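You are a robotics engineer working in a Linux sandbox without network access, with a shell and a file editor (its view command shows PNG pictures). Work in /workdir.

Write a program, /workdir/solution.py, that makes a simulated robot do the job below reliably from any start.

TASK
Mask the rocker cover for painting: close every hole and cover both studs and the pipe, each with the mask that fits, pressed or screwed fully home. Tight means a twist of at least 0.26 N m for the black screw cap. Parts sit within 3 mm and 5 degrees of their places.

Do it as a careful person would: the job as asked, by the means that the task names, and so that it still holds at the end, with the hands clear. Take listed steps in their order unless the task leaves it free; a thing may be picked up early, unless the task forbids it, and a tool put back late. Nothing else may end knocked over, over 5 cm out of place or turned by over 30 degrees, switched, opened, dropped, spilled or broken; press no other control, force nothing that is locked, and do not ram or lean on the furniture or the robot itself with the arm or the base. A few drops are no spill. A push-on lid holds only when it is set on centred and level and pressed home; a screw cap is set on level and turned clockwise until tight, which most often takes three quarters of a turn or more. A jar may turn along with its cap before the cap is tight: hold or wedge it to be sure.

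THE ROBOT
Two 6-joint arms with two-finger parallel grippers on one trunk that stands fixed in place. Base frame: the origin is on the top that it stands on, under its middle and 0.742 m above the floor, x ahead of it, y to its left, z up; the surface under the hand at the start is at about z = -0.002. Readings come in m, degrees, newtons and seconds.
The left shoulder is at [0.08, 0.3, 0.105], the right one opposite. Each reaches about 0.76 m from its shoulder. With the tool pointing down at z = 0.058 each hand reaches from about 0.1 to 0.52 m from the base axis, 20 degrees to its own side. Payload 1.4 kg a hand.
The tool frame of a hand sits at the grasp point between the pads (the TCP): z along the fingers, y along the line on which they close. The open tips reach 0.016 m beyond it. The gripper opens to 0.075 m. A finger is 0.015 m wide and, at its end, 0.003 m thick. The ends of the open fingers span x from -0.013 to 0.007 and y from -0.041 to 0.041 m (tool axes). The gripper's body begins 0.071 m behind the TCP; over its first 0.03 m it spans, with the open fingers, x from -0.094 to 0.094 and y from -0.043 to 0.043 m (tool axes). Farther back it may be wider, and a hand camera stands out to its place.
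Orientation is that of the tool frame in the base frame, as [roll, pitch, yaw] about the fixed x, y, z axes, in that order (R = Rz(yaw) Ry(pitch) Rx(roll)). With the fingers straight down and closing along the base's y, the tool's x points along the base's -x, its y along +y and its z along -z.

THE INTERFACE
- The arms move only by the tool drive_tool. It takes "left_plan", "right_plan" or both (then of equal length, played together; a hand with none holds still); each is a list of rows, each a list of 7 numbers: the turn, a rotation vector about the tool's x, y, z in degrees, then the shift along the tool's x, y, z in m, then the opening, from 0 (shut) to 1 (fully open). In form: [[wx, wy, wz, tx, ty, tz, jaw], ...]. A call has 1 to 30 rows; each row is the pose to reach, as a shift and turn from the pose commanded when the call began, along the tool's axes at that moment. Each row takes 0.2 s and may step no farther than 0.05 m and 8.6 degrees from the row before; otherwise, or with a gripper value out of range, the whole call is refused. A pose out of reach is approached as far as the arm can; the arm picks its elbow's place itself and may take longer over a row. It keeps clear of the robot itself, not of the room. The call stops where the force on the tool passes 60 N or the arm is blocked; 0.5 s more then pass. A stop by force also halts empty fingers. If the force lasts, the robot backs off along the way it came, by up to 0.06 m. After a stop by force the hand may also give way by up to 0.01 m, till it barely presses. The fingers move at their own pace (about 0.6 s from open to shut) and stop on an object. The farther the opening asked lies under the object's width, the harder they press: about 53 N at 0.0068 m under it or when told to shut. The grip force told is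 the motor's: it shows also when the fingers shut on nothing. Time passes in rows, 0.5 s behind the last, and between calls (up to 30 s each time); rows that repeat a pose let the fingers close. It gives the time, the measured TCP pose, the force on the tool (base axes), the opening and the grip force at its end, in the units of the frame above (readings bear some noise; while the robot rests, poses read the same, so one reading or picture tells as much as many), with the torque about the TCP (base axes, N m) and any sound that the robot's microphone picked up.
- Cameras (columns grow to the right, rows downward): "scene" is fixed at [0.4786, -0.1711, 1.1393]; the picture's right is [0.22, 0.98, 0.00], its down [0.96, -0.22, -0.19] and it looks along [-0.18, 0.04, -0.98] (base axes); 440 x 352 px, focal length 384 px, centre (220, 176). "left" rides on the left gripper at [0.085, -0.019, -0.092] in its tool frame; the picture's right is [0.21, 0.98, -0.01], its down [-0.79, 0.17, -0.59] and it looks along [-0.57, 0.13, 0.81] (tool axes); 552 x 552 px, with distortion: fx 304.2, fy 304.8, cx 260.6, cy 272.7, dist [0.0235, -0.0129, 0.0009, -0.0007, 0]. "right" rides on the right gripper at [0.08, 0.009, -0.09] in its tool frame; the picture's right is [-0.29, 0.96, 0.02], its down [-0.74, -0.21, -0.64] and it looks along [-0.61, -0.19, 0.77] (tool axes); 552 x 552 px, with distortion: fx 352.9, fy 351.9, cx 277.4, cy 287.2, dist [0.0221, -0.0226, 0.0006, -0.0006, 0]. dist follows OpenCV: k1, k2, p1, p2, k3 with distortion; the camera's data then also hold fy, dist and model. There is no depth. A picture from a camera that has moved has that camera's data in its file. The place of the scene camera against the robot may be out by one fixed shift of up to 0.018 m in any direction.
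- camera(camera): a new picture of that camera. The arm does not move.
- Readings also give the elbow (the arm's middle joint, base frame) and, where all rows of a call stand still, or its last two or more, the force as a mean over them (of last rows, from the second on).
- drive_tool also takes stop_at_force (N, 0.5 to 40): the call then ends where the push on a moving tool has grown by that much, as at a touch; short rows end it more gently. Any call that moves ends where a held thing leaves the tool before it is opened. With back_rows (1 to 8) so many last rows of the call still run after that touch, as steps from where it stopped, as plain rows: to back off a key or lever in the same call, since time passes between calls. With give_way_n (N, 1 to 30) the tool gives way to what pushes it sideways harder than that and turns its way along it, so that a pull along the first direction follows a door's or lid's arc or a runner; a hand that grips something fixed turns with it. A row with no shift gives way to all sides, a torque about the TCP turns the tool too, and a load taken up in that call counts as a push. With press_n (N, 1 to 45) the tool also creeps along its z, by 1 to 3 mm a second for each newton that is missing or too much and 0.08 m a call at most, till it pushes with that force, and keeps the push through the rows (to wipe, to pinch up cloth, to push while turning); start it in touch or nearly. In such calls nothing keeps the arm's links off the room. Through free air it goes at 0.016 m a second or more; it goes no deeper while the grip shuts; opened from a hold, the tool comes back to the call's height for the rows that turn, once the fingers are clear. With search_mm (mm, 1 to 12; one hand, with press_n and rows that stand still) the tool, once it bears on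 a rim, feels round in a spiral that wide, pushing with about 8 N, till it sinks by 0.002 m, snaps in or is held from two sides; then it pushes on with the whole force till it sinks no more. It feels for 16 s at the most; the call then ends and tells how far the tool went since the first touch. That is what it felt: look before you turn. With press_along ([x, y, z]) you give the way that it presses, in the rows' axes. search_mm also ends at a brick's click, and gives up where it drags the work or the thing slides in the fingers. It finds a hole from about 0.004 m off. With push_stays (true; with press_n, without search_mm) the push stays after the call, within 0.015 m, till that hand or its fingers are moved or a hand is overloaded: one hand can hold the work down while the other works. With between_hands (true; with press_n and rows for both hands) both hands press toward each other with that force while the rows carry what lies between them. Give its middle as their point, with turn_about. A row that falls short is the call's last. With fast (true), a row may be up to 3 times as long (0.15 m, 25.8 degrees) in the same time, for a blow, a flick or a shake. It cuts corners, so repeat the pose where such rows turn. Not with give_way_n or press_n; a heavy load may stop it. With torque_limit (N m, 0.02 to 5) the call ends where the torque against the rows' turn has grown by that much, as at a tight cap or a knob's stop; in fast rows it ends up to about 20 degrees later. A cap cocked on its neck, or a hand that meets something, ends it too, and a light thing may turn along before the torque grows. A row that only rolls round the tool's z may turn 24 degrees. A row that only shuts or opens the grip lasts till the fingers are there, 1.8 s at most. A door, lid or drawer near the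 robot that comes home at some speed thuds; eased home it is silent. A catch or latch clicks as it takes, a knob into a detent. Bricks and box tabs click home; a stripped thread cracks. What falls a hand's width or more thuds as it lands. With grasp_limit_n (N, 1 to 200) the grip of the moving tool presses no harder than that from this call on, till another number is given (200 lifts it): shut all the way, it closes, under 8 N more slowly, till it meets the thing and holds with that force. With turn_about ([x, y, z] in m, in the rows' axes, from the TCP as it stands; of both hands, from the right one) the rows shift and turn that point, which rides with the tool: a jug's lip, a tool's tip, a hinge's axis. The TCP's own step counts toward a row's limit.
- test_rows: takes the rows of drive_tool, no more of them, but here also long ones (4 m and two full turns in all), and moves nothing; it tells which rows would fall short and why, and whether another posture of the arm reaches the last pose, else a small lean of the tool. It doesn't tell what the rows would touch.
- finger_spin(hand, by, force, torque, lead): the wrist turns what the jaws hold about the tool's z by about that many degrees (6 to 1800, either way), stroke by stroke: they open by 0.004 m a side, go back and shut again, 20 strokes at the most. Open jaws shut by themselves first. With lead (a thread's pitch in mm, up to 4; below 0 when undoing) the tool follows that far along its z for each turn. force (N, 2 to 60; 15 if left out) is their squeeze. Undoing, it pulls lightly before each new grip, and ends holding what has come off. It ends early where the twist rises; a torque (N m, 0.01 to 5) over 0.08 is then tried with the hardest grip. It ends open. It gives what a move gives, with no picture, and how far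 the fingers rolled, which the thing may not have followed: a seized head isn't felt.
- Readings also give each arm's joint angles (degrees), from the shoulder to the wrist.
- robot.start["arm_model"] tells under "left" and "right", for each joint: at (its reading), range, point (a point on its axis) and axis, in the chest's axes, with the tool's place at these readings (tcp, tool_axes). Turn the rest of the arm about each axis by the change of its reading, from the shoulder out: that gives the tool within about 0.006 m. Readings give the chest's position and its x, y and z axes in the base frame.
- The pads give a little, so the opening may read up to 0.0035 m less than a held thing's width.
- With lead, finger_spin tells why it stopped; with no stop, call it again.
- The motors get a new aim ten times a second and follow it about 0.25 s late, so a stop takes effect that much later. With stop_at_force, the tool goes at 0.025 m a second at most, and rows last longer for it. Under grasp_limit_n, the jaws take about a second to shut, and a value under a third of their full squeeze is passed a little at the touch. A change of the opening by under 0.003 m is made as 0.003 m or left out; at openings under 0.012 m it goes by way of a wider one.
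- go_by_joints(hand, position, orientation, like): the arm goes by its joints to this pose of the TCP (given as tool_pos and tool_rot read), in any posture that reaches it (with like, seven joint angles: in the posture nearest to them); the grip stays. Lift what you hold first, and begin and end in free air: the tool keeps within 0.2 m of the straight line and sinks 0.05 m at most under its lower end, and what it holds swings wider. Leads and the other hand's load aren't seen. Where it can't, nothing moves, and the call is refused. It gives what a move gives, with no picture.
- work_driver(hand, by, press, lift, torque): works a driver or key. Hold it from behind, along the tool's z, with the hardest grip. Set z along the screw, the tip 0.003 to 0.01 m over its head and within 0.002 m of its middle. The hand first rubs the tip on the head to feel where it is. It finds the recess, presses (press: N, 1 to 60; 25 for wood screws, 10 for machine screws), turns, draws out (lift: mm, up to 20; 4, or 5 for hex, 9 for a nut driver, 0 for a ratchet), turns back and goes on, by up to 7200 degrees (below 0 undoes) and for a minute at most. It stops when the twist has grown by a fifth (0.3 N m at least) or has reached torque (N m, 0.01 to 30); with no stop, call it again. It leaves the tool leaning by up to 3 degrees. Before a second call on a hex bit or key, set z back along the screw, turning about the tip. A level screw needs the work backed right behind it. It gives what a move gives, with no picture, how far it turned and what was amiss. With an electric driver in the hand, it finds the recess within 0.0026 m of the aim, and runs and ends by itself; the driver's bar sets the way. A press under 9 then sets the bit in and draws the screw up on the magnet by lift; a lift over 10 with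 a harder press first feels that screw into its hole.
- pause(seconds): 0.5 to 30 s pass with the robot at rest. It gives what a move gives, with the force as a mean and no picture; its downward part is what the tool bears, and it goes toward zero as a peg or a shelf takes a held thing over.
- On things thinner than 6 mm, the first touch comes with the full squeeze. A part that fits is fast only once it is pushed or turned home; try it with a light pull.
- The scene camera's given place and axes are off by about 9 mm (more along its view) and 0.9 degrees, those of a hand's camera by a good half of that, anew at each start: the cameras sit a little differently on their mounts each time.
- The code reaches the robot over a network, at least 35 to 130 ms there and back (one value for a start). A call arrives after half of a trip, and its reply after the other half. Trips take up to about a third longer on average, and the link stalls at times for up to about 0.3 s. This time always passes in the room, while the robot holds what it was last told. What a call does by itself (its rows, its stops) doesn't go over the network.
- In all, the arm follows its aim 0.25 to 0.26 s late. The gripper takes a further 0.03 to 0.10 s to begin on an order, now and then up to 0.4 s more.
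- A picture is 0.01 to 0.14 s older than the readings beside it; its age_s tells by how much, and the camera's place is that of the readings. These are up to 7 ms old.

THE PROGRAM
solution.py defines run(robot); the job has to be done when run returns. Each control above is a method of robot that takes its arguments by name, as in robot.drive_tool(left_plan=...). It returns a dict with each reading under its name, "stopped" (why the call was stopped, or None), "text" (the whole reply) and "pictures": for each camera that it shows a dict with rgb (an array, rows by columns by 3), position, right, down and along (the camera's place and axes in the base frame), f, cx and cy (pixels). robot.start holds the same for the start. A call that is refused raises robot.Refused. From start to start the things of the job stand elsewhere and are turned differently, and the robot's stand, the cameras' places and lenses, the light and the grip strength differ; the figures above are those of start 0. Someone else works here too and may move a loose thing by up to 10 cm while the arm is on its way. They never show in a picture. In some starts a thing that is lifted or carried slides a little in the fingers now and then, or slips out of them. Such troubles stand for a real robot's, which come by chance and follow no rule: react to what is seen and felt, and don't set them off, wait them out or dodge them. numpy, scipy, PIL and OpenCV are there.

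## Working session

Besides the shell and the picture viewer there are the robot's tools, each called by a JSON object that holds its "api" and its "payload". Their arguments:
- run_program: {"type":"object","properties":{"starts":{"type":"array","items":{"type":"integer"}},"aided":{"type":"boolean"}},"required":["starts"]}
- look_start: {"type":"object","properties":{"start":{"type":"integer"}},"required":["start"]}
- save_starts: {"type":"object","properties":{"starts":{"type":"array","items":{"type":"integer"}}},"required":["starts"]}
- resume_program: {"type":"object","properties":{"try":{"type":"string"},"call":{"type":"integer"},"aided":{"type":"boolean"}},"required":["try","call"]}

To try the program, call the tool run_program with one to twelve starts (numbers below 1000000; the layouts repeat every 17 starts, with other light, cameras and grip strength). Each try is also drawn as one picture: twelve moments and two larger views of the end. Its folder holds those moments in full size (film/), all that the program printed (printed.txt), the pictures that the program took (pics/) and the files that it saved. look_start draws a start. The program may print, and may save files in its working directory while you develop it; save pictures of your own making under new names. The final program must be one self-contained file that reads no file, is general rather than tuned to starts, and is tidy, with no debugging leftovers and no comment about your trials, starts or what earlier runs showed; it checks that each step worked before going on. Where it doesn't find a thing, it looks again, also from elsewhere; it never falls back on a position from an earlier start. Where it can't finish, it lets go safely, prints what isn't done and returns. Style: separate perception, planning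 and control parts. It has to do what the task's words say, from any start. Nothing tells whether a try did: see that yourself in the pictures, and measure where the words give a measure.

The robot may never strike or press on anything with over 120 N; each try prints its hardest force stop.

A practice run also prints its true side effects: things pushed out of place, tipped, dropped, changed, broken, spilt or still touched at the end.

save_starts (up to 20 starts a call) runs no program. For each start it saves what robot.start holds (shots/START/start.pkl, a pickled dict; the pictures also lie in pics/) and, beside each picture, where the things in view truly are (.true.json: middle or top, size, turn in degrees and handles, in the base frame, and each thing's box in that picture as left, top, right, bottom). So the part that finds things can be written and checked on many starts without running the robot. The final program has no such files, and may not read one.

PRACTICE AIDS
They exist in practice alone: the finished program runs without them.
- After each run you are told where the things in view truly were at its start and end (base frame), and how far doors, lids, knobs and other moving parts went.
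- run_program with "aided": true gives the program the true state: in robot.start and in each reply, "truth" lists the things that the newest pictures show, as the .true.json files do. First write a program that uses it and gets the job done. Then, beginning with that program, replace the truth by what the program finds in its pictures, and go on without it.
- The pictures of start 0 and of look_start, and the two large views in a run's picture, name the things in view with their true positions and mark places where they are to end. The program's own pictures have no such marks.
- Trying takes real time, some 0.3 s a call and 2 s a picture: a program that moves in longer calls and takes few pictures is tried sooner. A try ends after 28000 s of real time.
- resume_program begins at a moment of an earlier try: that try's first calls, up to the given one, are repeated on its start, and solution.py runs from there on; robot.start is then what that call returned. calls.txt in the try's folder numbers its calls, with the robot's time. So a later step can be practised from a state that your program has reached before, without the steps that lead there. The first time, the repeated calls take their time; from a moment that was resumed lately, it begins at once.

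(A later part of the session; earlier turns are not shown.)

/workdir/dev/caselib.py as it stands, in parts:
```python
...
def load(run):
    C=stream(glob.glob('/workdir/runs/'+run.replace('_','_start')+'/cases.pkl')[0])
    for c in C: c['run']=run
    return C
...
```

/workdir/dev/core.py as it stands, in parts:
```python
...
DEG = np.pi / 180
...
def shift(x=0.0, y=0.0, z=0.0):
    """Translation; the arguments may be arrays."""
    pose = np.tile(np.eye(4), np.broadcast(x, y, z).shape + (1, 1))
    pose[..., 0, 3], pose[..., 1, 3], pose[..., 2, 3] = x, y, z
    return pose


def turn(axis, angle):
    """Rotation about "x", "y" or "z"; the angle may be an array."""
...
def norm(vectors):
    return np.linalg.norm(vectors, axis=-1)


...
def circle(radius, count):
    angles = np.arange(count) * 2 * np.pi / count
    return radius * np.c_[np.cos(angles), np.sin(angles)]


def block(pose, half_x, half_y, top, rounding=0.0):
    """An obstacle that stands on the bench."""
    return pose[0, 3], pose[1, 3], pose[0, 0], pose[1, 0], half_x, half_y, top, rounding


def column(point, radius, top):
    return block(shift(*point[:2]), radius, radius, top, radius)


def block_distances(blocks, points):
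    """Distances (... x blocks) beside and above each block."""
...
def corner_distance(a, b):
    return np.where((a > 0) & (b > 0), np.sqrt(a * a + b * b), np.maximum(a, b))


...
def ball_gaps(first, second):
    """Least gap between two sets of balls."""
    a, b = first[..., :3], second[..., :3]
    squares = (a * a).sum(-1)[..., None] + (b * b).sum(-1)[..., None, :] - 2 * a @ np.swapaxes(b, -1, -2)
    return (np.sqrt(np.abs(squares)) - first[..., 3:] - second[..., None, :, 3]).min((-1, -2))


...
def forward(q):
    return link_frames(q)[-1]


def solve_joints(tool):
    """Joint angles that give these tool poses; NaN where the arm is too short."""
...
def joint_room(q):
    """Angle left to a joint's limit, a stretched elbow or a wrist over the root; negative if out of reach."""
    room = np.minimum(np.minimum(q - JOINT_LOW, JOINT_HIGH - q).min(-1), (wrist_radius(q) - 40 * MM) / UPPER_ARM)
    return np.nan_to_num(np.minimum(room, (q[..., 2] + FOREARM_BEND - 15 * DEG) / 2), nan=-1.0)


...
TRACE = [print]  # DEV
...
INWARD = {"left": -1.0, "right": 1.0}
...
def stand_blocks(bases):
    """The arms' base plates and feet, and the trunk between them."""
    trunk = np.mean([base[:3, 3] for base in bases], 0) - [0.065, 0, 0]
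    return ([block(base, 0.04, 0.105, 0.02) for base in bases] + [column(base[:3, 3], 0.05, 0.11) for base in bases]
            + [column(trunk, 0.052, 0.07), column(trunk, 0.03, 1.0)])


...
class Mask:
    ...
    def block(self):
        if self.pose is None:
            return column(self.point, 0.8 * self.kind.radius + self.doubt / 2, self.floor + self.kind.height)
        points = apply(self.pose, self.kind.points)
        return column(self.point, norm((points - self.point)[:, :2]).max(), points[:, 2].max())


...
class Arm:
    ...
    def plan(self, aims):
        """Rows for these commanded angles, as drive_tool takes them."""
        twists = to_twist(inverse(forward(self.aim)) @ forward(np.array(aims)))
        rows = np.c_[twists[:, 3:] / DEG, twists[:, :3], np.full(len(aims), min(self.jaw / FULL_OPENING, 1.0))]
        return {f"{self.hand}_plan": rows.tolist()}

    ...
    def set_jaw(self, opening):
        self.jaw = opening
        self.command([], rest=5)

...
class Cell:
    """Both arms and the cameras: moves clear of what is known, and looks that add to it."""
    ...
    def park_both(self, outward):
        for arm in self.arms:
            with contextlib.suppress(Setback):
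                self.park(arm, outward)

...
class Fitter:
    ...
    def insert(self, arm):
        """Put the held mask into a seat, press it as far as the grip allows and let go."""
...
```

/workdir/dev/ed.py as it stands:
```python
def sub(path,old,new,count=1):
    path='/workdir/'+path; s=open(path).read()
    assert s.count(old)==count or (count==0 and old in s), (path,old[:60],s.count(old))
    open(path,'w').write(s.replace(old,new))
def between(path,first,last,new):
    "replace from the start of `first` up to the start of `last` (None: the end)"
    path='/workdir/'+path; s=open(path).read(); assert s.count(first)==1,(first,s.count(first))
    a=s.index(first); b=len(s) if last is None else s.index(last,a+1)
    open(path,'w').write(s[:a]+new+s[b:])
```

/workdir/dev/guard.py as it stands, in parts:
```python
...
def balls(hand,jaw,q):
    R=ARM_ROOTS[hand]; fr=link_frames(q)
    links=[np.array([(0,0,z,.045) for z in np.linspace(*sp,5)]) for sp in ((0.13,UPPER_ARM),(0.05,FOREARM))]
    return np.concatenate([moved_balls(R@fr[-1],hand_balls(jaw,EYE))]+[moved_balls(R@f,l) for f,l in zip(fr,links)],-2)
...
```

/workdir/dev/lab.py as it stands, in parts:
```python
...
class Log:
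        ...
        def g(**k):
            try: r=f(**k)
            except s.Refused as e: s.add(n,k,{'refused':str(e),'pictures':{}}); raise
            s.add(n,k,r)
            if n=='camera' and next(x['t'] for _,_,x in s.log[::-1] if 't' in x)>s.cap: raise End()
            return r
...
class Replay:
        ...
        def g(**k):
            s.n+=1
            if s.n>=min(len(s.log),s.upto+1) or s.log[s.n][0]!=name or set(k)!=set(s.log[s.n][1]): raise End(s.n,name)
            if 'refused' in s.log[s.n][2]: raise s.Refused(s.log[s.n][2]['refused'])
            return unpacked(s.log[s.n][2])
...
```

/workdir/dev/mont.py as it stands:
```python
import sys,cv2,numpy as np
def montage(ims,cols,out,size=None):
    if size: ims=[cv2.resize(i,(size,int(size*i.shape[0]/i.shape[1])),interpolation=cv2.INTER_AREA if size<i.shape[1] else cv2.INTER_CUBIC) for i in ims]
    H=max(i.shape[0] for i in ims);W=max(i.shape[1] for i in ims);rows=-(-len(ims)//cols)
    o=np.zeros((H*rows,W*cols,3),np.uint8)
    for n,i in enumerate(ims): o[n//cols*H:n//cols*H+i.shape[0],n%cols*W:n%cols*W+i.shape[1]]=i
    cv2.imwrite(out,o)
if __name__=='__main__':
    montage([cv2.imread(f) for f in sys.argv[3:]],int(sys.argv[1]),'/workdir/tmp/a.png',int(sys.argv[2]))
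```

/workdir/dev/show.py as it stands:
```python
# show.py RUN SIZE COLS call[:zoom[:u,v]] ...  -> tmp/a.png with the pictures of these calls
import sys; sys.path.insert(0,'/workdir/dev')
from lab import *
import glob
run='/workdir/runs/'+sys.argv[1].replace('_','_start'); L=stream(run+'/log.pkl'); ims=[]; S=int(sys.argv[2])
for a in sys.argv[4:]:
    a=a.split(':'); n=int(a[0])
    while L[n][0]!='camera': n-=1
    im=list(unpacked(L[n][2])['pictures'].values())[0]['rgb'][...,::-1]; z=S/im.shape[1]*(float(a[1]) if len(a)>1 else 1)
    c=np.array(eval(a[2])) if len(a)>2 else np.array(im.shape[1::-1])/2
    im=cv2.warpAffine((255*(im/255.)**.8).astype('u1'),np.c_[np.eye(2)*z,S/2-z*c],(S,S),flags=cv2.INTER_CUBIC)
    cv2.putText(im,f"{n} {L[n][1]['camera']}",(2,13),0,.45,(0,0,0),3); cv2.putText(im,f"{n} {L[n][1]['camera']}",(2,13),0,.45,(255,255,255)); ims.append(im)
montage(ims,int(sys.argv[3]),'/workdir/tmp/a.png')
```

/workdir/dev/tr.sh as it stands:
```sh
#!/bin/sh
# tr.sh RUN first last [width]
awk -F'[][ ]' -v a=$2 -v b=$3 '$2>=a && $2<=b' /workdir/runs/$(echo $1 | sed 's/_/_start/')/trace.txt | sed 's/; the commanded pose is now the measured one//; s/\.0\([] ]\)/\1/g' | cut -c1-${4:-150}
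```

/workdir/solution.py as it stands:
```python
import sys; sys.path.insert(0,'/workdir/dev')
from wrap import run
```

```bash
cd /workdir && sh dev/tr.sh 030_113 868 1283 190 | grep "plan\|stopped\|grip\|next" | sed 's/left hand out of reach, approached as far as the arm can//; s/ t[0-9]*\]/]/' | cut -c1-130 | head -70; grep -h "next yellow bung \[[678][0-9.]* 1[56]" runs/02[0-9]_start*/trace.txt -H | cut -c1-100 | tail -12; python dev/show.py 030_113 500 2 793 812
```

```text
[873] plan left 14.6 1 21 60 [-108 -2 139 57 -11 26]
[884] plan right 10.1 0 18.3 80 [74 36 85 36 -22 47]
[890] plan left 15.7 1 21 90 [-85 -25 148 54 11 53]
[904] plan left 16 1 21 110 [-56 -18 146 61 34 83]
[911] stopped None [": row 14 (row 14: the arm would meet the robot's body; short by 0.021 m and 6 degrees)"]
[924] next yellow bung [77.3 165.4 8.2] 0.126 3
[927] plan left 16.7 1 14 110 [-56 14 130 76 34 90]
[938] plan left 16.8 1 21 100 [-76 -38 154 52 18 61]
[949] plan left 19.2 1 21 110 [-61 -38 155 55 30 76]
[960] plan left 19.6 1 21 50 [-120 8 137 60 -25 2]
[968] plan left 20.5 1 21 80 [-85 -4 137 62 11 58]
[979] plan left 21.4 1 14 90 [-70 16 125 76 23 79]
[990] plan right 21.6 3 30 120 [86 33 84 40 9 52]
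[998] stopped None ["right hand out of reach, approached as far as the arm can: row 2 (row 2: the arm would meet the robot's body;
[1001] stopped None ["right hand out of reach, approached as far as the arm can: row 1 (row 1: the arm would meet the robot's body
[1023] next yellow bung [77 167.7 7.6] 0.126 4
[1026] plan right 21.6 3 30 120 [86 31 88 36 8 53]
[1039] plan left 22.3 1 21 70 [-95 -3 137 61 2 46]
[1050] plan left 21.9 1 21 110 [-56 -3 139 67 34 87]
[1061] plan right 22.7 2 45 0 [80 44 67 57 -25 -39]
[1071] stopped None ["right hand out of reach, approached as far as the arm can: row 2 (row 2: the arm would meet the robot's body
[1074] stopped None ['right hand out of reach, approached as far as the arm can: row 1 (row 1: the arm would meet the other arm; s
[1096] next yellow bung [76.9 166.8 8.7] 0.126 5
[1099] plan left 23.1 1 21 60 [-110 -1 139 57 -13 23]
[1109] stopped None [": row 4 (row 4: the arm would meet the robot's body; short by 0.004 m and 4 degrees)"]
[1130] next yellow bung [76.3 166.3 7.3] 0.126 6
[1135] plan left 23 1 21 80 [-96 -21 147 53 1 42]
[1146] plan right 23.7 2 45 0 [80 40 75 49 -28 -38]
[1165] grip [-1.7 1 3.1] 31 28.3 50.9
[1195] next yellow bung [166.3 -35.7 8.1] 0 7
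[1198] plan left 3.21 1 21 80 [-77 27 94 58 2 59]
[1207] grip [-0 -0.8 0.5] 7.04 5.9 50.6
[1232] grip [-0.8 -0.4 1.8] 11.3 9.8 51.2
```

View /workdir/tmp/a.png

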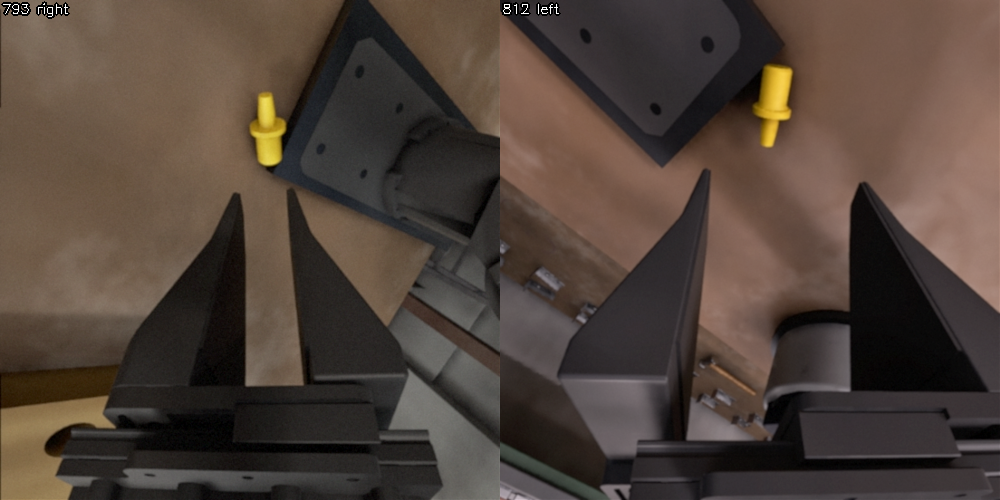

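```bash
cd /workdir && ls runs/027*/ dev/ | tr '\n' ' '; cat runs/027_*/solution.py | head -60; ls -t dev/*.py | head -12 | tr '\n' ' '; for r in $(ls -d runs/02[0-8]_start{11,28,45,62,79} 2>/dev/null); do echo $r; grep -h "next yellow" $r/trace.txt | cut -c1-80; done
```

```text
dev/: __pycache__ build.sh calls.py caselib.py cases.py core.py core019.py cover.py dims.py ed.py exp.py fit.py guard.py hist.py kin.py lab.py lint.py mc.py mont.py moves.py old.py plot.py presses.py probe.py prof.py recs.py refit.py rp.py seg.sh show.py solution_dev.py sum.sh survey.py t_blk.py t_capsheet.py t_conv.py t_held.py t_ho.py t_inf.py t_model.py t_out.py t_out2.py t_q.py t_seg.py t_sq.py tr.sh two.py vis.py wrap.py  runs/027_start11/: calls.txt film film.png pics printed.txt probe.pkl solution.py  runs/027_start6/: calls.txt film film.png pics printed.txt probe.pkl solution.py import sys; sys.path.insert(0,'/workdir/dev')
from probe import run
import sys; sys.path.insert(0,'/workdir/dev')
from probe import run
dev/core.py dev/exp.py dev/wrap.py dev/cover.py dev/lint.py dev/moves.py dev/two.py dev/guard.py dev/probe.py dev/t_capsheet.py dev/t_seg.py dev/t_blk.py runs/022_start28
runs/023_start11
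runs/026_start11
[556 t736] next yellow bung [489.6 -250.6 12.0] 0.017 1
[623 t833] next yellow bung [485.9 -396.4 12.0] 0.0187 1
[677 t916] next yellow bung [137.6 -153.3 12.0] 0.0192 1
[766 t1050] next yellow bung [85.1 184.6 12.0] 0.363 1
[873 t1096] next yellow bung [401.7 -353.6 61.9] 0.982 1
[876 t1101] next yellow bung [82.3 183.2 7.6] 0.363 2
[952 t1159] next yellow bung [82.1 183.5 8.0] 0.363 3
[1024 t1227] next yellow bung [-94.1 -529.9 12.0] 1.76 1
[1030 t1235] next yellow bung [80.6 182.3 10.0] 0.363 4
[1066 t1286] next yellow bung [79.8 182.5 7.4] 0.363 5
[1122 t1339] next yellow bung [195.0 38.1 6.6] 0 1
runs/027_start11grep: runs/027_start11/trace.txt: No such file or directory
```

```bash
cd /workdir && cat dev/probe.py dev/guard.py; sh dev/tr.sh 026_11 766 1122 190 | grep "plan\|stopped\|grip\|next" | sed 's/[a-z]* hand out of reach, approached as far as the arm can//; s/ t[0-9]*\]/]/' | cut -c1-110 | tail -8
```

```text
# where does the robot's own guard begin? test_rows only; nothing moves after parking
import sys; sys.path.insert(0,'/workdir/dev')
from lab import *
import re
def run(robot):
    TRACE[0]=lambda *a:0
    C=Cell(robot); C.park_both(20); rnd=np.random.default_rng(int(abs(robot.start['left_tool_pos'][1])*1e4)); out=[]; t0=time.time()
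    def first(arm,rows):
        try: text=robot.test_rows(**arm.plan(rows))['text']
        except robot.Refused as e: return -1,str(e)
        m=re.search(r'\(row (\d+): ([^;]*);',text)
        return (int(m[1])-1,m[2]) if m else (None,'')
    for k in range(420):
        if time.time()-t0>420: break
        arm=C.arms[k%2]; s=INWARD[arm.hand]; arm.jaw=rnd.choice([.02,.075])
        while 1:
            a=rnd.uniform(-145,145)*DEG if k%6<2 else s*rnd.uniform(35,140)*DEG; r=rnd.uniform(.06,.2 if k%6<2 else .36)
            T=shift(r*np.cos(a),r*np.sin(a),rnd.uniform(-.1,0.0 if k%5 else .15))@turn('z',rnd.uniform(0,7))@turn('y',np.pi-rnd.uniform(0,45)*DEG)@turn('z',rnd.uniform(0,7))
            q=solve_joints(T)
            if joint_room(q)>3*DEG: break
        mid=solve_joints(turn('z',-a*rnd.uniform(0,1)*(k%6>1))@shift(*(rnd.uniform(0,1,3)*[.15*np.cos(a),.15*np.sin(a),.12]))@T)
        if not joint_room(mid)>3*DEG: mid=(arm.aim+q)/2
        rows=np.r_[np.linspace(arm.aim,mid,13)[1:],np.linspace(mid,q,13)[1:]]
        n,why=first(arm,rows)
        if n is None: out.append((arm.hand,arm.jaw,rows,None,'')); continue
        if n<1: continue
        head=rows[:n][::-1][::2][::-1]; fine=np.r_[head,np.linspace(rows[n-1],rows[n],17)[1:]]
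        m,why=first(arm,fine)
        if m is not None and m>=len(head): out.append((arm.hand,arm.jaw,fine[:m],fine[m],why))
    pickle.dump(out,open('probe.pkl','wb')); print(k,len(out),time.time()-t0)
import sys; sys.path.insert(0,'/workdir/dev')
from lab import *
from collections import Counter
D=sum((pickle.load(open(f'/workdir/runs/027_start{s}/probe.pkl','rb')) for s in (11,6)),[])
EYE=np.array([.083,0,-.091])
def balls(hand,jaw,q):
    R=ARM_ROOTS[hand]; fr=link_frames(q)
    links=[np.array([(0,0,z,.045) for z in np.linspace(*sp,5)]) for sp in ((0.13,UPPER_ARM),(0.05,FOREARM))]
    return np.concatenate([moved_balls(R@fr[-1],hand_balls(jaw,EYE))]+[moved_balls(R@f,l) for f,l in zip(fr,links)],-2)
if __name__=='__main__':
    print(Counter(d[4] for d in D))
    S=stand_blocks(ARM_ROOTS.values())
    def gaps(h,j,q):
        b=balls(h,j,q); g=corner_distance(*block_distances(S,b))-b[...,3:]; g=np.stack([g[...,:2].min(-1),g[...,2:4].min(-1),g[...,4],g[...,5]],-1)
        return np.concatenate([g[...,:-10,:].min(-2),g[...,-10:,:].min((-2,-1))[...,None],ball_gaps(b[...,:-10,:],b[...,-10:-5,:])[...,None]],-1),g[...,:-10,:].argmin(-2)
    for why in set(d[4] for d in D)-{''}:
        G=np.array([gaps(d[0],d[1],d[3])[0] for d in D if d[4]==why])*1000
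        print(why,'nearest',Counter(G.argmin(1).tolist()))
        for k in range(6):
            g=G[G.argmin(1)==k,k]
            if len(g): print('  ',k,np.percentile(g,[0,10,25,50,75,90,100]).round())
    F=np.vstack([gaps(d[0],d[1],d[2])[0] for d in D])*1000; print('free',np.percentile(F,[0,.1,1,5],axis=0).round())
[1066] next yellow bung [79.8 182.5 7.4] 0.363 5
[1069] plan left 18.5 1 21.1 70 [-105 -12 144 54 -7 31]
[1080] plan left 15.5 1 21.1 110 [-59 -39 156 55 32 79]
[1091] plan left 16.2 2 45 0 [-60 -14 144 53 11 -8]
[1107] grip [-3.3 -0.6 1.7] 31 28.7 51.2
[1108] stopped None [": row 3 (row 3: the arm would meet the robot's body; short by 0.013 m and 0 degrees)"]
[1111] stopped None [": row 1 (row 1: the arm would meet the robot's body; short by 0.006 m and 0 degrees)"]
[1122] next yellow bung [195 38.1 6.6] 0 1
```

```bash
cd /workdir && python dev/guard.py; cat > tmp/g2.py <<'E'
import sys; sys.path.insert(0,'/workdir/dev')
from guard import *
ims=[]
for jaw in (.02,.075):
  row=[]
  P=np.vstack([(balls(d[0],d[1],d[2])[:,:-10]-np.r_[ARM_ROOTS[d[0]][:2,3],0,0]) for d in D if d[1]==jaw])
  for sel,col in ((slice(0,12),(0,0,255)),(slice(12,48),(0,160,0)),(slice(48,57),(255,0,0)),(slice(57,62),(0,0,0))):
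    p=P[:,sel].reshape(-1,4); im=np.full((300,640//2,3),255,'u1')
    for side,(a,b) in ((1,(1,0)),(-1,(0,1))):
      for c in p[(abs(p[:,b])<.035)&(abs(p[:,a])<.2)]:
        cv2.circle(im,(int(140+side*abs(c[a])*1000),int(280-c[2]*1000)),int(c[3]*1000),col,-1)
    cv2.rectangle(im,(100,260),(245,280),(0,200,200)); cv2.rectangle(im,(90,170),(190,280),(0,200,200)); row.append(im)
  ims.append(np.hstack(row))
cv2.imwrite('tmp/a.png',np.vstack(ims))
E
python tmp/g2.py
```

```text
Counter({"the arm would meet the robot's body": 432, '': 346, 'joint 6 at its end (1 is at the shoulder)': 22, 'joint 4 at its end (1 is at the shoulder)': 15, 'joint 4, 6 at its end (1 is at the shoulder)': 1})
the arm would meet the robot's body nearest Counter({3: 132, 1: 122, 4: 56, 0: 51, 5: 42, 2: 29})
   0 [-19.   6.  13.  21.  32.  39.  69.]
   1 [-20.   2.  13.  18.  27.  36.  43.]
   2 [-9. -7. -3.  5.  9. 16. 30.]
   3 [-55. -41. -34. -22.  -7.   7.  51.]
   4 [-70. -50. -41. -28.  -8.  20.  74.]
   5 [-32. -20.  -6.   8.  16.  20.  30.]
joint 6 at its end (1 is at the shoulder) nearest Counter({4: 17, 2: 2, 3: 2, 0: 1})
   0 [64. 64. 64. 64. 64. 64. 64.]
   2 [60. 61. 62. 64. 66. 67. 68.]
   3 [51. 52. 53. 55. 57. 58. 59.]
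   4 [27. 52. 65. 77. 79. 80. 80.]
joint 4 at its end (1 is at the shoulder) nearest Counter({4: 8, 3: 6, 5: 1})
   3 [ 4.  5.  8. 21. 35. 49. 61.]
   4 [-2. 14. 21. 24. 45. 55. 65.]
   5 [55. 55. 55. 55. 55. 55. 55.]
joint 4, 6 at its end (1 is at the shoulder) nearest Counter({3: 1})
   3 [48. 48. 48. 48. 48. 48. 48.]
free [[-20. -21. -20. -54. -71. -31.]
 [ -3. -13. -12. -48. -60. -26.]
 [ 16.   5.   0. -37. -28.  -2.]
 [ 39.  22.  21.  -9.  18.  29.]]
```

View /workdir/tmp/a.png

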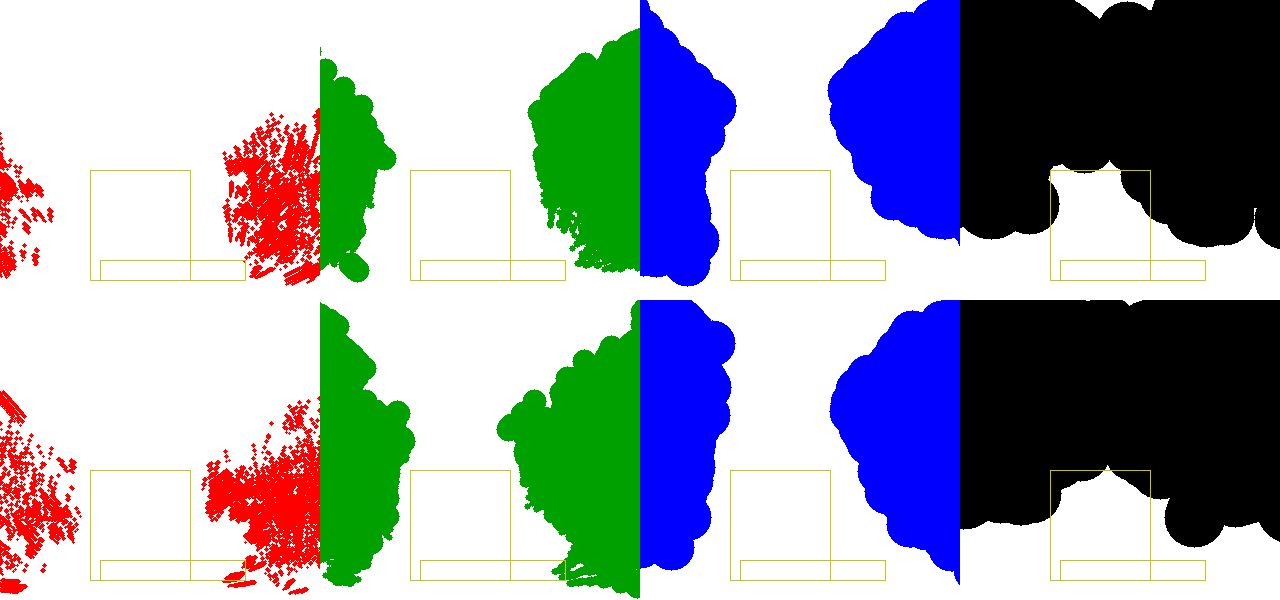

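```bash
cd /workdir && cat > dev/probe2.py <<'E'
# does the guard go by the actual opening?
import sys; sys.path.insert(0,'/workdir/dev')
from lab import *
import re
def run(robot):
    TRACE[0]=lambda *a:0
    C=Cell(robot); C.park_both(20); out=[]; t0=time.time()
    def first(arm,rows):
        try: text=robot.test_rows(**arm.plan(rows))['text']
        except robot.Refused as e: return -1,str(e)
        m=re.search(r'\(row (\d+): ([^;]*);',text)
        return (int(m[1])-1,m[2]) if m else (None,'')
    for jaw in (.075,.02):
      for arm in C.arms: arm.set_jaw(jaw)
      rnd=np.random.default_rng(int(abs(robot.start['left_tool_pos'][1])*1e4))
      for k in range(150):
        arm=C.arms[k%2]; s=INWARD[arm.hand]; far=k%6>3
        while 1:
            p=np.array([rnd.uniform(-.03,.1),s*rnd.uniform(.06,.14),rnd.uniform(-.1,-.07)])
            if far: p[1]=s*.6-p[1]
            T=shift(*p)@turn('z',rnd.uniform(0,7))@turn('y',np.pi-rnd.uniform(0,45)*DEG)@turn('z',rnd.uniform(0,7))
            q=solve_joints(T); mid=solve_joints(shift(rnd.uniform(0,.1),s*rnd.uniform(0,.05)*(-1 if far else 1),rnd.uniform(0.02,.1))@T)
            if joint_room(q)>3*DEG and joint_room(mid)>3*DEG: break
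        rows=np.r_[np.linspace(arm.aim,mid,13)[1:],np.linspace(mid,q,13)[1:]]
        n,why=first(arm,rows)
        if n is None: out.append((arm.hand,jaw,rows,None,'',k)); continue
        if n<1: continue
        head=rows[:n][::-1][::2][::-1]; fine=np.r_[head,np.linspace(rows[n-1],rows[n],17)[1:]]
        m,why=first(arm,fine)
        if m is not None and m>=len(head): out.append((arm.hand,jaw,fine[:m],fine[m],why,k))
    pickle.dump(out,open('probe.pkl','wb')); print(k,len(out),time.time()-t0)
E
printf "import sys; sys.path.insert(0,'/workdir/dev')\nfrom probe2 import run\n" > solution.py
```

```text
(no output)
```

{"api": "run_program", "payload": {"starts": [11], "aided": true}}

```text
start 11: the program ran to its end; ended at 84 s after 543 calls; force stops 0; side effects: none; picture: runs/031_start11/film.png
truly, at the start (base frame, m): blue bung middle [0.501, -0.563, 0.01], turned 59.0 degrees; blue bung middle [0.205, -0.395, 0.01], turned 147.0 degrees; blue bung middle [0.094, -0.093, 0.01], turned 145.0 degrees; blue bung middle [0.386, 0.243, 0.01], turned -148.0 degrees; yellow bung middle [0.497, -0.403, 0.001], turned 65.0 degrees; yellow bung middle [0.086, 0.176, 0.001], turned 94.0 degrees; yellow bung middle [0.497, -0.258, 0.001], turned 63.0 degrees; yellow bung middle [0.142, -0.158, 0.001], turned -85.0 degrees; green stud cap middle [0.286, -0.482, 0.024], turned 61.0 degrees; red pipe cap middle [0.355, 0.16, 0.027], turned 129.0 degrees; black screw cap middle [0.22, -0.631, 0.008], turned -87.0 degrees; orange sensor mask middle [0.486, 0.05, 0.007], turned -174.0 degrees; mask board middle [0.319, -0.528, 0.004], turned 100.0 degrees; mask board middle [0.308, 0.132, 0.004], turned 93.0 degrees; rocker cover middle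 [0.334, -0.195, 0.033], turned 94.0 degrees
truly, at the end (base frame, m): blue bung middle [0.501, -0.563, 0.01], turned 59.0 degrees; blue bung middle [0.205, -0.395, 0.01], turned 147.0 degrees; blue bung middle [0.094, -0.093, 0.01], turned 145.0 degrees; blue bung middle [0.386, 0.243, 0.01], turned -148.0 degrees; yellow bung middle [0.497, -0.403, 0.001], turned 65.0 degrees; yellow bung middle [0.086, 0.176, 0.001], turned 94.0 degrees; yellow bung middle [0.497, -0.258, 0.001], turned 63.0 degrees; yellow bung middle [0.142, -0.158, 0.001], turned -85.0 degrees; red pipe cap middle [0.355, 0.16, 0.027], turned 129.0 degrees; black screw cap middle [0.22, -0.631, 0.008], turned -87.0 degrees; orange sensor mask middle [0.486, 0.05, 0.007], turned -174.0 degrees; mask board middle [0.319, -0.528, 0.004], turned 100.0 degrees; rocker cover middle [0.334, -0.195, 0.033], turned 94.0 degrees; mask board middle [0.308, 0.132, 0.004], turned 93.0 degrees
149 275 105.75559616088867
```

```bash
cd /workdir && cat > tmp/g3.py <<'E'
import sys; sys.path.insert(0,'/workdir/dev')
from guard import *
E=pickle.load(open('runs/031_start11/probe.pkl','rb')); by={}
for d in E: by.setdefault(d[5],{})[d[1]]=d
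diff=[norm((forward(v[.075][2][-1])-forward(v[.02][2][-1]))[:3,3])*1000 for v in by.values() if len(v)==2]
print(np.percentile(diff,[0,10,25,50,75,90,100]).round(1)); print(Counter((d[1],d[4]) for d in E))
E
python tmp/g3.py
```

```text
[ 0.   0.   0.   0.  12.3 30.8 52. ]
Counter({(0.075, "the arm would meet the robot's body"): 89, (0.02, "the arm would meet the robot's body"): 81, (0.02, ''): 40, (0.075, ''): 27, (0.075, 'the arm would meet the other arm'): 11, (0.02, 'the arm would meet the other arm'): 9, (0.075, 'joint 4 at its end (1 is at the shoulder)'): 6, (0.02, 'joint 4 at its end (1 is at the shoulder)'): 6, (0.075, 'joint 6 at its end (1 is at the shoulder)'): 3, (0.02, 'joint 6 at its end (1 is at the shoulder)'): 3})
```

```bash
cd /workdir && python - <<'E'
import sys; sys.path.insert(0,'dev')
from ed import sub
sub('dev/guard.py',"EYE=","D=[(d[0],.075,*d[2:]) for d in D]+pickle.load(open('/workdir/runs/031_start11/probe.pkl','rb')); D=[d for d in D if 'joint' not in d[4]]\nEYE=")
E
python dev/guard.py; cat > tmp/g4.py <<'E'
import sys; sys.path.insert(0,'/workdir/dev')
from guard import *
S=stand_blocks(ARM_ROOTS.values()); rows=[]
for d in D:
    if 'body' not in d[4]: continue
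    b=balls(d[0],d[1],d[3]); g=corner_distance(*block_distances(S,b))-b[...,3:]; g=g[:-10]
    i,k=np.unravel_index(g[:,:4].argmin(),g[:,:4].shape)
    if g[:,5].min()>.0 and g[:,4].min()>.025 and g[i,k]<.06:
        c=b[i,:3]-[.06,.3*np.sign(b[i,1]),0]
        rows.append((i,k//2,d[1]*1000,g[i,k]*1000,*np.abs(c)*1000,np.sign(b[i,1])==(1 if d[0]=='left' else -1)))
R=np.array(rows)
for name,lo,hi in (('tip',0,12),('finger',12,36),('root',36,48),('body',48,57),('rest',57,61),('cam',61,62)):
  for k in (0,1):
    for own in (0,1):
      r=R[(R[:,0]>=lo)&(R[:,0]<hi)&(R[:,1]==k)&(R[:,7]==own)]
      if len(r): print(name,'plate' if k==0 else 'column','own' if own else 'other',len(r),np.percentile(r[:,3],[0,10,25,50,75,90,100]).round())
r=R[(R[:,0]<12)&(R[:,2]<30)]; print(r[np.argsort(r[:,6])][::2,3:].round().astype(int).tolist())
E
python tmp/g4.py
```

```text
Counter({"the arm would meet the robot's body": 602, '': 413, 'the arm would meet the other arm': 20})
the arm would meet the robot's body nearest Counter({1: 204, 3: 123, 0: 98, 4: 85, 5: 55, 2: 37})
   0 [-19.   1.   8.  16.  23.  36.  74.]
   1 [-21.  -6.   8.  15.  18.  25.  60.]
   2 [-16. -11.  -8.  -2.   1.   5.  27.]
   3 [-55. -41. -34. -24. -11.   1.  51.]
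   4 [-70. -46. -35. -24.  -5.  12.  78.]
   5 [-32. -18.  -4.   9.  18.  23.  30.]
the arm would meet the other arm nearest Counter({4: 11, 1: 8, 0: 1})
   0 [40. 40. 40. 40. 40. 40. 40.]
   1 [-5. -1.  1.  4.  6. 19. 47.]
   4 [-25. -25. -16.  -6.   8.  38.  38.]
free [[-20. -21. -20. -54. -71. -31.]
 [-12. -19. -12. -47. -59. -25.]
 [  6.  -3.  -1. -34. -30.   3.]
 [ 21.  16.  21.  -4.  12.  29.]]
tip plate other 16 [-3.  9. 15. 28. 34. 35. 37.]
tip plate own 74 [-15.   2.   9.  19.  33.  37.  54.]
tip column other 2 [24. 24. 25. 26. 28. 28. 29.]
tip column own 16 [ 7. 10. 16. 17. 27. 35. 43.]
finger plate other 1 [9. 9. 9. 9. 9. 9. 9.]
finger plate own 12 [ 6.  9. 13. 15. 20. 21. 45.]
finger column other 2 [12. 13. 15. 18. 21. 22. 24.]
finger column own 23 [13. 15. 15. 17. 24. 36. 51.]
root plate own 7 [13. 13. 15. 19. 24. 31. 37.]
root column other 9 [-1.  1. 15. 18. 25. 33. 34.]
root column own 78 [ 9. 12. 14. 16. 21. 29. 60.]
body plate own 1 [4. 4. 4. 4. 4. 4. 4.]
body column other 5 [-2.  1.  5. 10. 17. 26. 33.]
body column own 24 [-1.  1.  5. 13. 25. 40. 58.]
rest column own 1 [11. 11. 11. 11. 11. 11. 11.]
cam plate own 4 [11. 23. 41. 54. 56. 56. 56.]
cam column own 109 [-21. -10.   3.  14.  28.  35.  51.]
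[[-15, 27, 91, 5, 1], [3, 13, 110, 15, 1], [8, 21, 115, 20, 0], [11, 2, 116, 27, 0], [40, 65, 137, 34, 1], [18, 16, 111, 39, 0], [20, 20, 112, 40, 1], [30, 41, 102, 51, 0], [35, 7, 113, 55, 0], [22, 44, 59, 58, 1], [29, 35, 72, 64, 0]]
```

```bash
cd /workdir && cat > tmp/g5.py <<'E'
import sys; sys.path.insert(0,'/workdir/dev')
from guard import *
from scipy.optimize import least_squares
S=stand_blocks(ARM_ROOTS.values())
def local(b):
    b=b[...,:-10,:].copy(); b[...,0]-=.06; b[...,1]=np.abs(np.abs(b[...,1])-.3); return b*1000
Bd=[];Fr=[]
for d in D:
    b=balls(d[0],d[1],d[2][-6:][[0,-1]]); Fr+=list(local(b))
    if 'body' in d[4]:
        b=balls(d[0],d[1],d[3]); g=corner_distance(*block_distances(S,b))-b[...,3:]
        if g[:,5].min()>.0 and g[:,4].min()>.02 and g[:-10,:4].min()<.06 and ball_gaps(b[:-10],b[-10:-5])>.025: Bd.append(local(b))
Bd=np.array(Bd); Fr=np.array(Fr); print(len(Bd),len(Fr))
def gaps(p,b):
    hx,hy,h0,rx,ry,h1,m,mb,mc,mr=p
    x,y,z,r=np.moveaxis(b,-1,0); s=np.clip((z-h0)/(h1-h0),0,1)
    a=np.abs(x)-(hx+(rx-hx)*s); c=y-(hy+(ry-hy)*s); rd=s*min(rx,ry)
    side=corner_distance(a+rd,c+rd)-rd
    return corner_distance(side,z-h1)-r-np.r_[np.full(12,m),np.full(36,mr),np.full(9,mb),np.full(4,0),mc]
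def res(p): return np.r_[gaps(p,Bd).min(1),2*np.minimum(gaps(p,Fr).min(1),0)]
for p0 in ([40,105,20,40,40,110,15,10,10,15],[40,105,25,40,40,70,15,10,10,15],[40,105,50,40,40,150,15,10,10,15]):
    r=least_squares(res,p0,loss='cauchy',f_scale=3,diff_step=1e-2); g=gaps(r.x,Bd)
    print(r.x.round(),round(r.cost),np.percentile(g.min(1),[0,5,25,50,75,95,100]).round())
    for name,lo,hi in (('tip',0,12),('finger',12,48),('body',48,57),('rest',57,61),('cam',61,62)):
        s=(g.argmin(1)>=lo)&(g.argmin(1)<hi)
        if s.any(): print('   ',name,s.sum(),np.percentile(g.min(1)[s],[0,10,25,50,75,90,100]).round())
E
python tmp/g5.py
```

```text
308 2070
[-13.  57.  53.   8.  11.  77.  47.  47.  28.  60.] 3309 [-12.  -3.   1.   5.  15.  38.  72.]
    tip 43 [-5. -0.  6. 11. 16. 18. 42.]
    finger 198 [-9. -2.  1.  4.  8. 17. 68.]
    body 12 [-2. -1.  2.  3.  6. 17. 72.]
    cam 55 [-12.  -1.   7.  25.  32.  37.  41.]
[-12.  57.  53.   9.  12.  76.  47.  46.  27.  59.] 3315 [-13.  -3.   1.   5.  15.  38.  72.]
    tip 43 [-5. -0.  6. 11. 16. 18. 42.]
    finger 198 [-9. -2.  1.  4.  8. 17. 67.]
    body 12 [-2. -1.  2.  3.  6. 17. 72.]
    cam 55 [-13.  -1.   6.  24.  32.  37.  41.]
[ 34. 112.  43.  66.  10. 152. -10. -15. -26.  -8.] 3896 [-29.  -5.   2.   7.  16.  37.  67.]
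    tip 83 [-7. -1.  5.  9. 15. 21. 52.]
    finger 136 [-8. -2.  1.  5. 13. 23. 66.]
    body 15 [-9. -3.  1.  4.  7. 13. 16.]
    rest 17 [-29. -19.  -1.   4.  16.  22.  25.]
    cam 57 [-18.  -1.   5.  12.  27.  32.  67.]
```

```bash
cd /workdir && cat > tmp/g6.py <<'E'
import sys; sys.path.insert(0,'/workdir/dev')
from guard import *
from scipy.optimize import least_squares
S=stand_blocks(ARM_ROOTS.values())
Bd=[];Fr=[]
def rec(d,q):
    T=ARM_ROOTS[d[0]]@forward(q); T[:3,3]-=[.06,.3*np.sign(T[1,3]),0]; T[:3,3]*=1000; return T,d[1]*1000
for d in D:
    Fr+=[rec(d,q) for q in d[2][-6:][[0,-1]] if norm(rec(d,q)[0][:2,3])<240]
    if 'body' in d[4]:
        b=balls(d[0],d[1],d[3]); g=corner_distance(*block_distances(S,b))-b[...,3:]
        if g[:,5].min()>.0 and g[:,4].min()>.02 and g[:-10,:4].min()<.06 and ball_gaps(b[:-10],b[-10:-5])>.025: Bd.append(rec(d,d[3]))
Bd=[np.array(x) for x in zip(*Bd)]; Fr=[np.array(x) for x in zip(*Fr)]; print(len(Bd[0]),len(Fr[0]))
NF=4
def gaps(p,X):
    T,jaw=X; L,z0,z1,R1,x0=p[:5]; H=p[5:].reshape(-1,4); f=H[:NF]; o=H[NF:]
    loc=np.r_[f,o][None].repeat(len(T),0); loc[:,:NF,1]+=jaw[:,None]/2; loc=np.concatenate([loc,loc*[1,-1,1,1]],1)
    c=np.einsum('nij,nkj->nki',T[:,:3,:3],loc[...,:3])+T[:,None,:3,3]; x,y,z=np.moveaxis(c,-1,0)
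    a=np.sqrt((x-x0)**2+np.maximum(abs(y)-L,0)**2+(z-z0)**2)-40; b=np.sqrt(x*x+y*y+np.maximum(z-z1,0)**2)-R1
    return np.minimum(a,b)-loc[...,3]
p0=np.r_[60,35,90,40,0, 0,5,8,15, -10,8,-15,20, -20,12,-45,25, -70,12,-50,25, -44,40,-70,30, -80,20,-65,25, 85,10,-95,35, 40,10,-100,25]*1.
def res(p): return np.r_[gaps(p,Bd).min(1),2*np.minimum(gaps(p,Fr).min(1),0),(p-p0)/15]
rnd=np.random.default_rng(0); out=[]
for i in range(10):
    r=least_squares(res,p0+rnd.normal(0,8,len(p0))*(i>0),loss='cauchy',f_scale=5,max_nfev=60); out.append(r)
for r in sorted(out,key=lambda r:r.cost)[:3]:
    g=gaps(r.x,Bd); print(round(r.cost),r.x[:5].round(),r.x[5:].reshape(-1,4).round().astype(int).tolist(),np.percentile(g.min(1),[0,5,25,50,75,90,95,100]).round(),np.bincount(g.argmin(1)%8))
E
time python tmp/g6.py
```

```text
308 1522
3640 [ 75.  38. 102.  63.   5.] [[2, 2, 2, 2], [-2, 7, -39, 13], [1, 12, -68, 11], [-47, 7, -57, 20], [-14, 13, -63, 30], [-79, 41, -72, 7], [135, 31, -88, -36], [28, 20, -91, 1]] [-15.  -3.  -0.   3.   7.  14.  25.  67.] [100  57  26  47   8   9  54   7]
3689 [73. 38. 99. 64.  4.] [[10, 12, -16, -3], [2, 3, 2, 3], [-10, 3, -53, 24], [-48, 10, -55, 17], [-10, -8, -70, 35], [-103, 77, -68, -16], [136, 32, -86, -36], [34, 1, -98, 7]] [-14.  -2.  -0.   2.   7.  14.  25.  68.] [30 92 66 41 13  9 53  4]
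3781 [72. 41. 95. 63.  0.] [[6, 7, -4, 4], [-10, 0, -13, 14], [-2, 15, -51, 12], [-56, 12, -55, 17], [-35, 7, -91, 39], [-73, 27, -75, 19], [136, 32, -85, -34], [28, 17, -88, 5]] [-12.  -3.   0.   2.   6.  14.  24.  69.] [95 43 57 43  4  5 53  8]
real	1m2.614s
user	1m49.582s
sys	0m0.083s
```

```bash
cd /workdir && cat > tmp/g7.py <<'E'
import sys; sys.path.insert(0,'/workdir/dev')
from guard import *
S=stand_blocks(ARM_ROOTS.values()); Bd=[];Fr=[]
for d in D:
    Fr+=list(balls(d[0],d[1],d[2][-6:][[0,-1]])[:,:-10])
    if 'body' in d[4]:
        b=balls(d[0],d[1],d[3]); g=corner_distance(*block_distances(S,b))-b[...,3:]
        if g[:,5].min()>.0 and g[:,4].min()>.02 and g[:-10,:4].min()<.06 and ball_gaps(b[:-10],b[-10:-5])>.025: Bd.append(b[:-10])
Bd=np.array(Bd); Fr=np.array(Fr); R=ARM_ROOTS.values()
def ev(name,B,m):
    f=lambda b:((corner_distance(*block_distances(B,b)).min(-1)-b[...,3]).min(-1)-m)*1000
    print(name,np.percentile(f(Bd),[0,5,25,50,75,90,95]).round())
ev('old',S[:4],.02)
for hx,hy,top,rd,r,t in [(.05,.12,.07,.04,.07,.15),(.05,.12,.07,.05,.065,.15),(.045,.115,.06,.045,.06,.15),(.04,.11,.055,.04,.055,.14),(.04,.105,.055,.04,.055,.14),(.04,.105,.055,.04,.05,.16),(.04,.105,.05,.04,.05,.13)]:
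    ev((hx,hy,top,rd,r,t),[block(b,hx,hy,top,rd) for b in R]+[column(b[:3,3],r,t) for b in R],0)
E
python tmp/g7.py
```

```text
old [-41. -28. -11.  -5.   1.  14.  17.]
(0.05, 0.12, 0.07, 0.04, 0.07, 0.15) [-54. -36. -17. -13. -10.  -5.   0.]
(0.05, 0.12, 0.07, 0.05, 0.065, 0.15) [-51. -34. -14. -10.  -7.  -1.   4.]
(0.045, 0.115, 0.06, 0.045, 0.06, 0.15) [-51. -30. -10.  -3.  -1.   5.  11.]
(0.04, 0.11, 0.055, 0.04, 0.055, 0.14) [-41. -24.  -3.   2.   5.  11.  16.]
(0.04, 0.105, 0.055, 0.04, 0.055, 0.14) [-41. -24.  -3.   3.   7.  11.  17.]
(0.04, 0.105, 0.055, 0.04, 0.05, 0.16) [-43. -24.  -1.   4.   8.  15.  18.]
(0.04, 0.105, 0.05, 0.04, 0.05, 0.13) [-34. -16.   3.   7.   9.  17.  22.]
```

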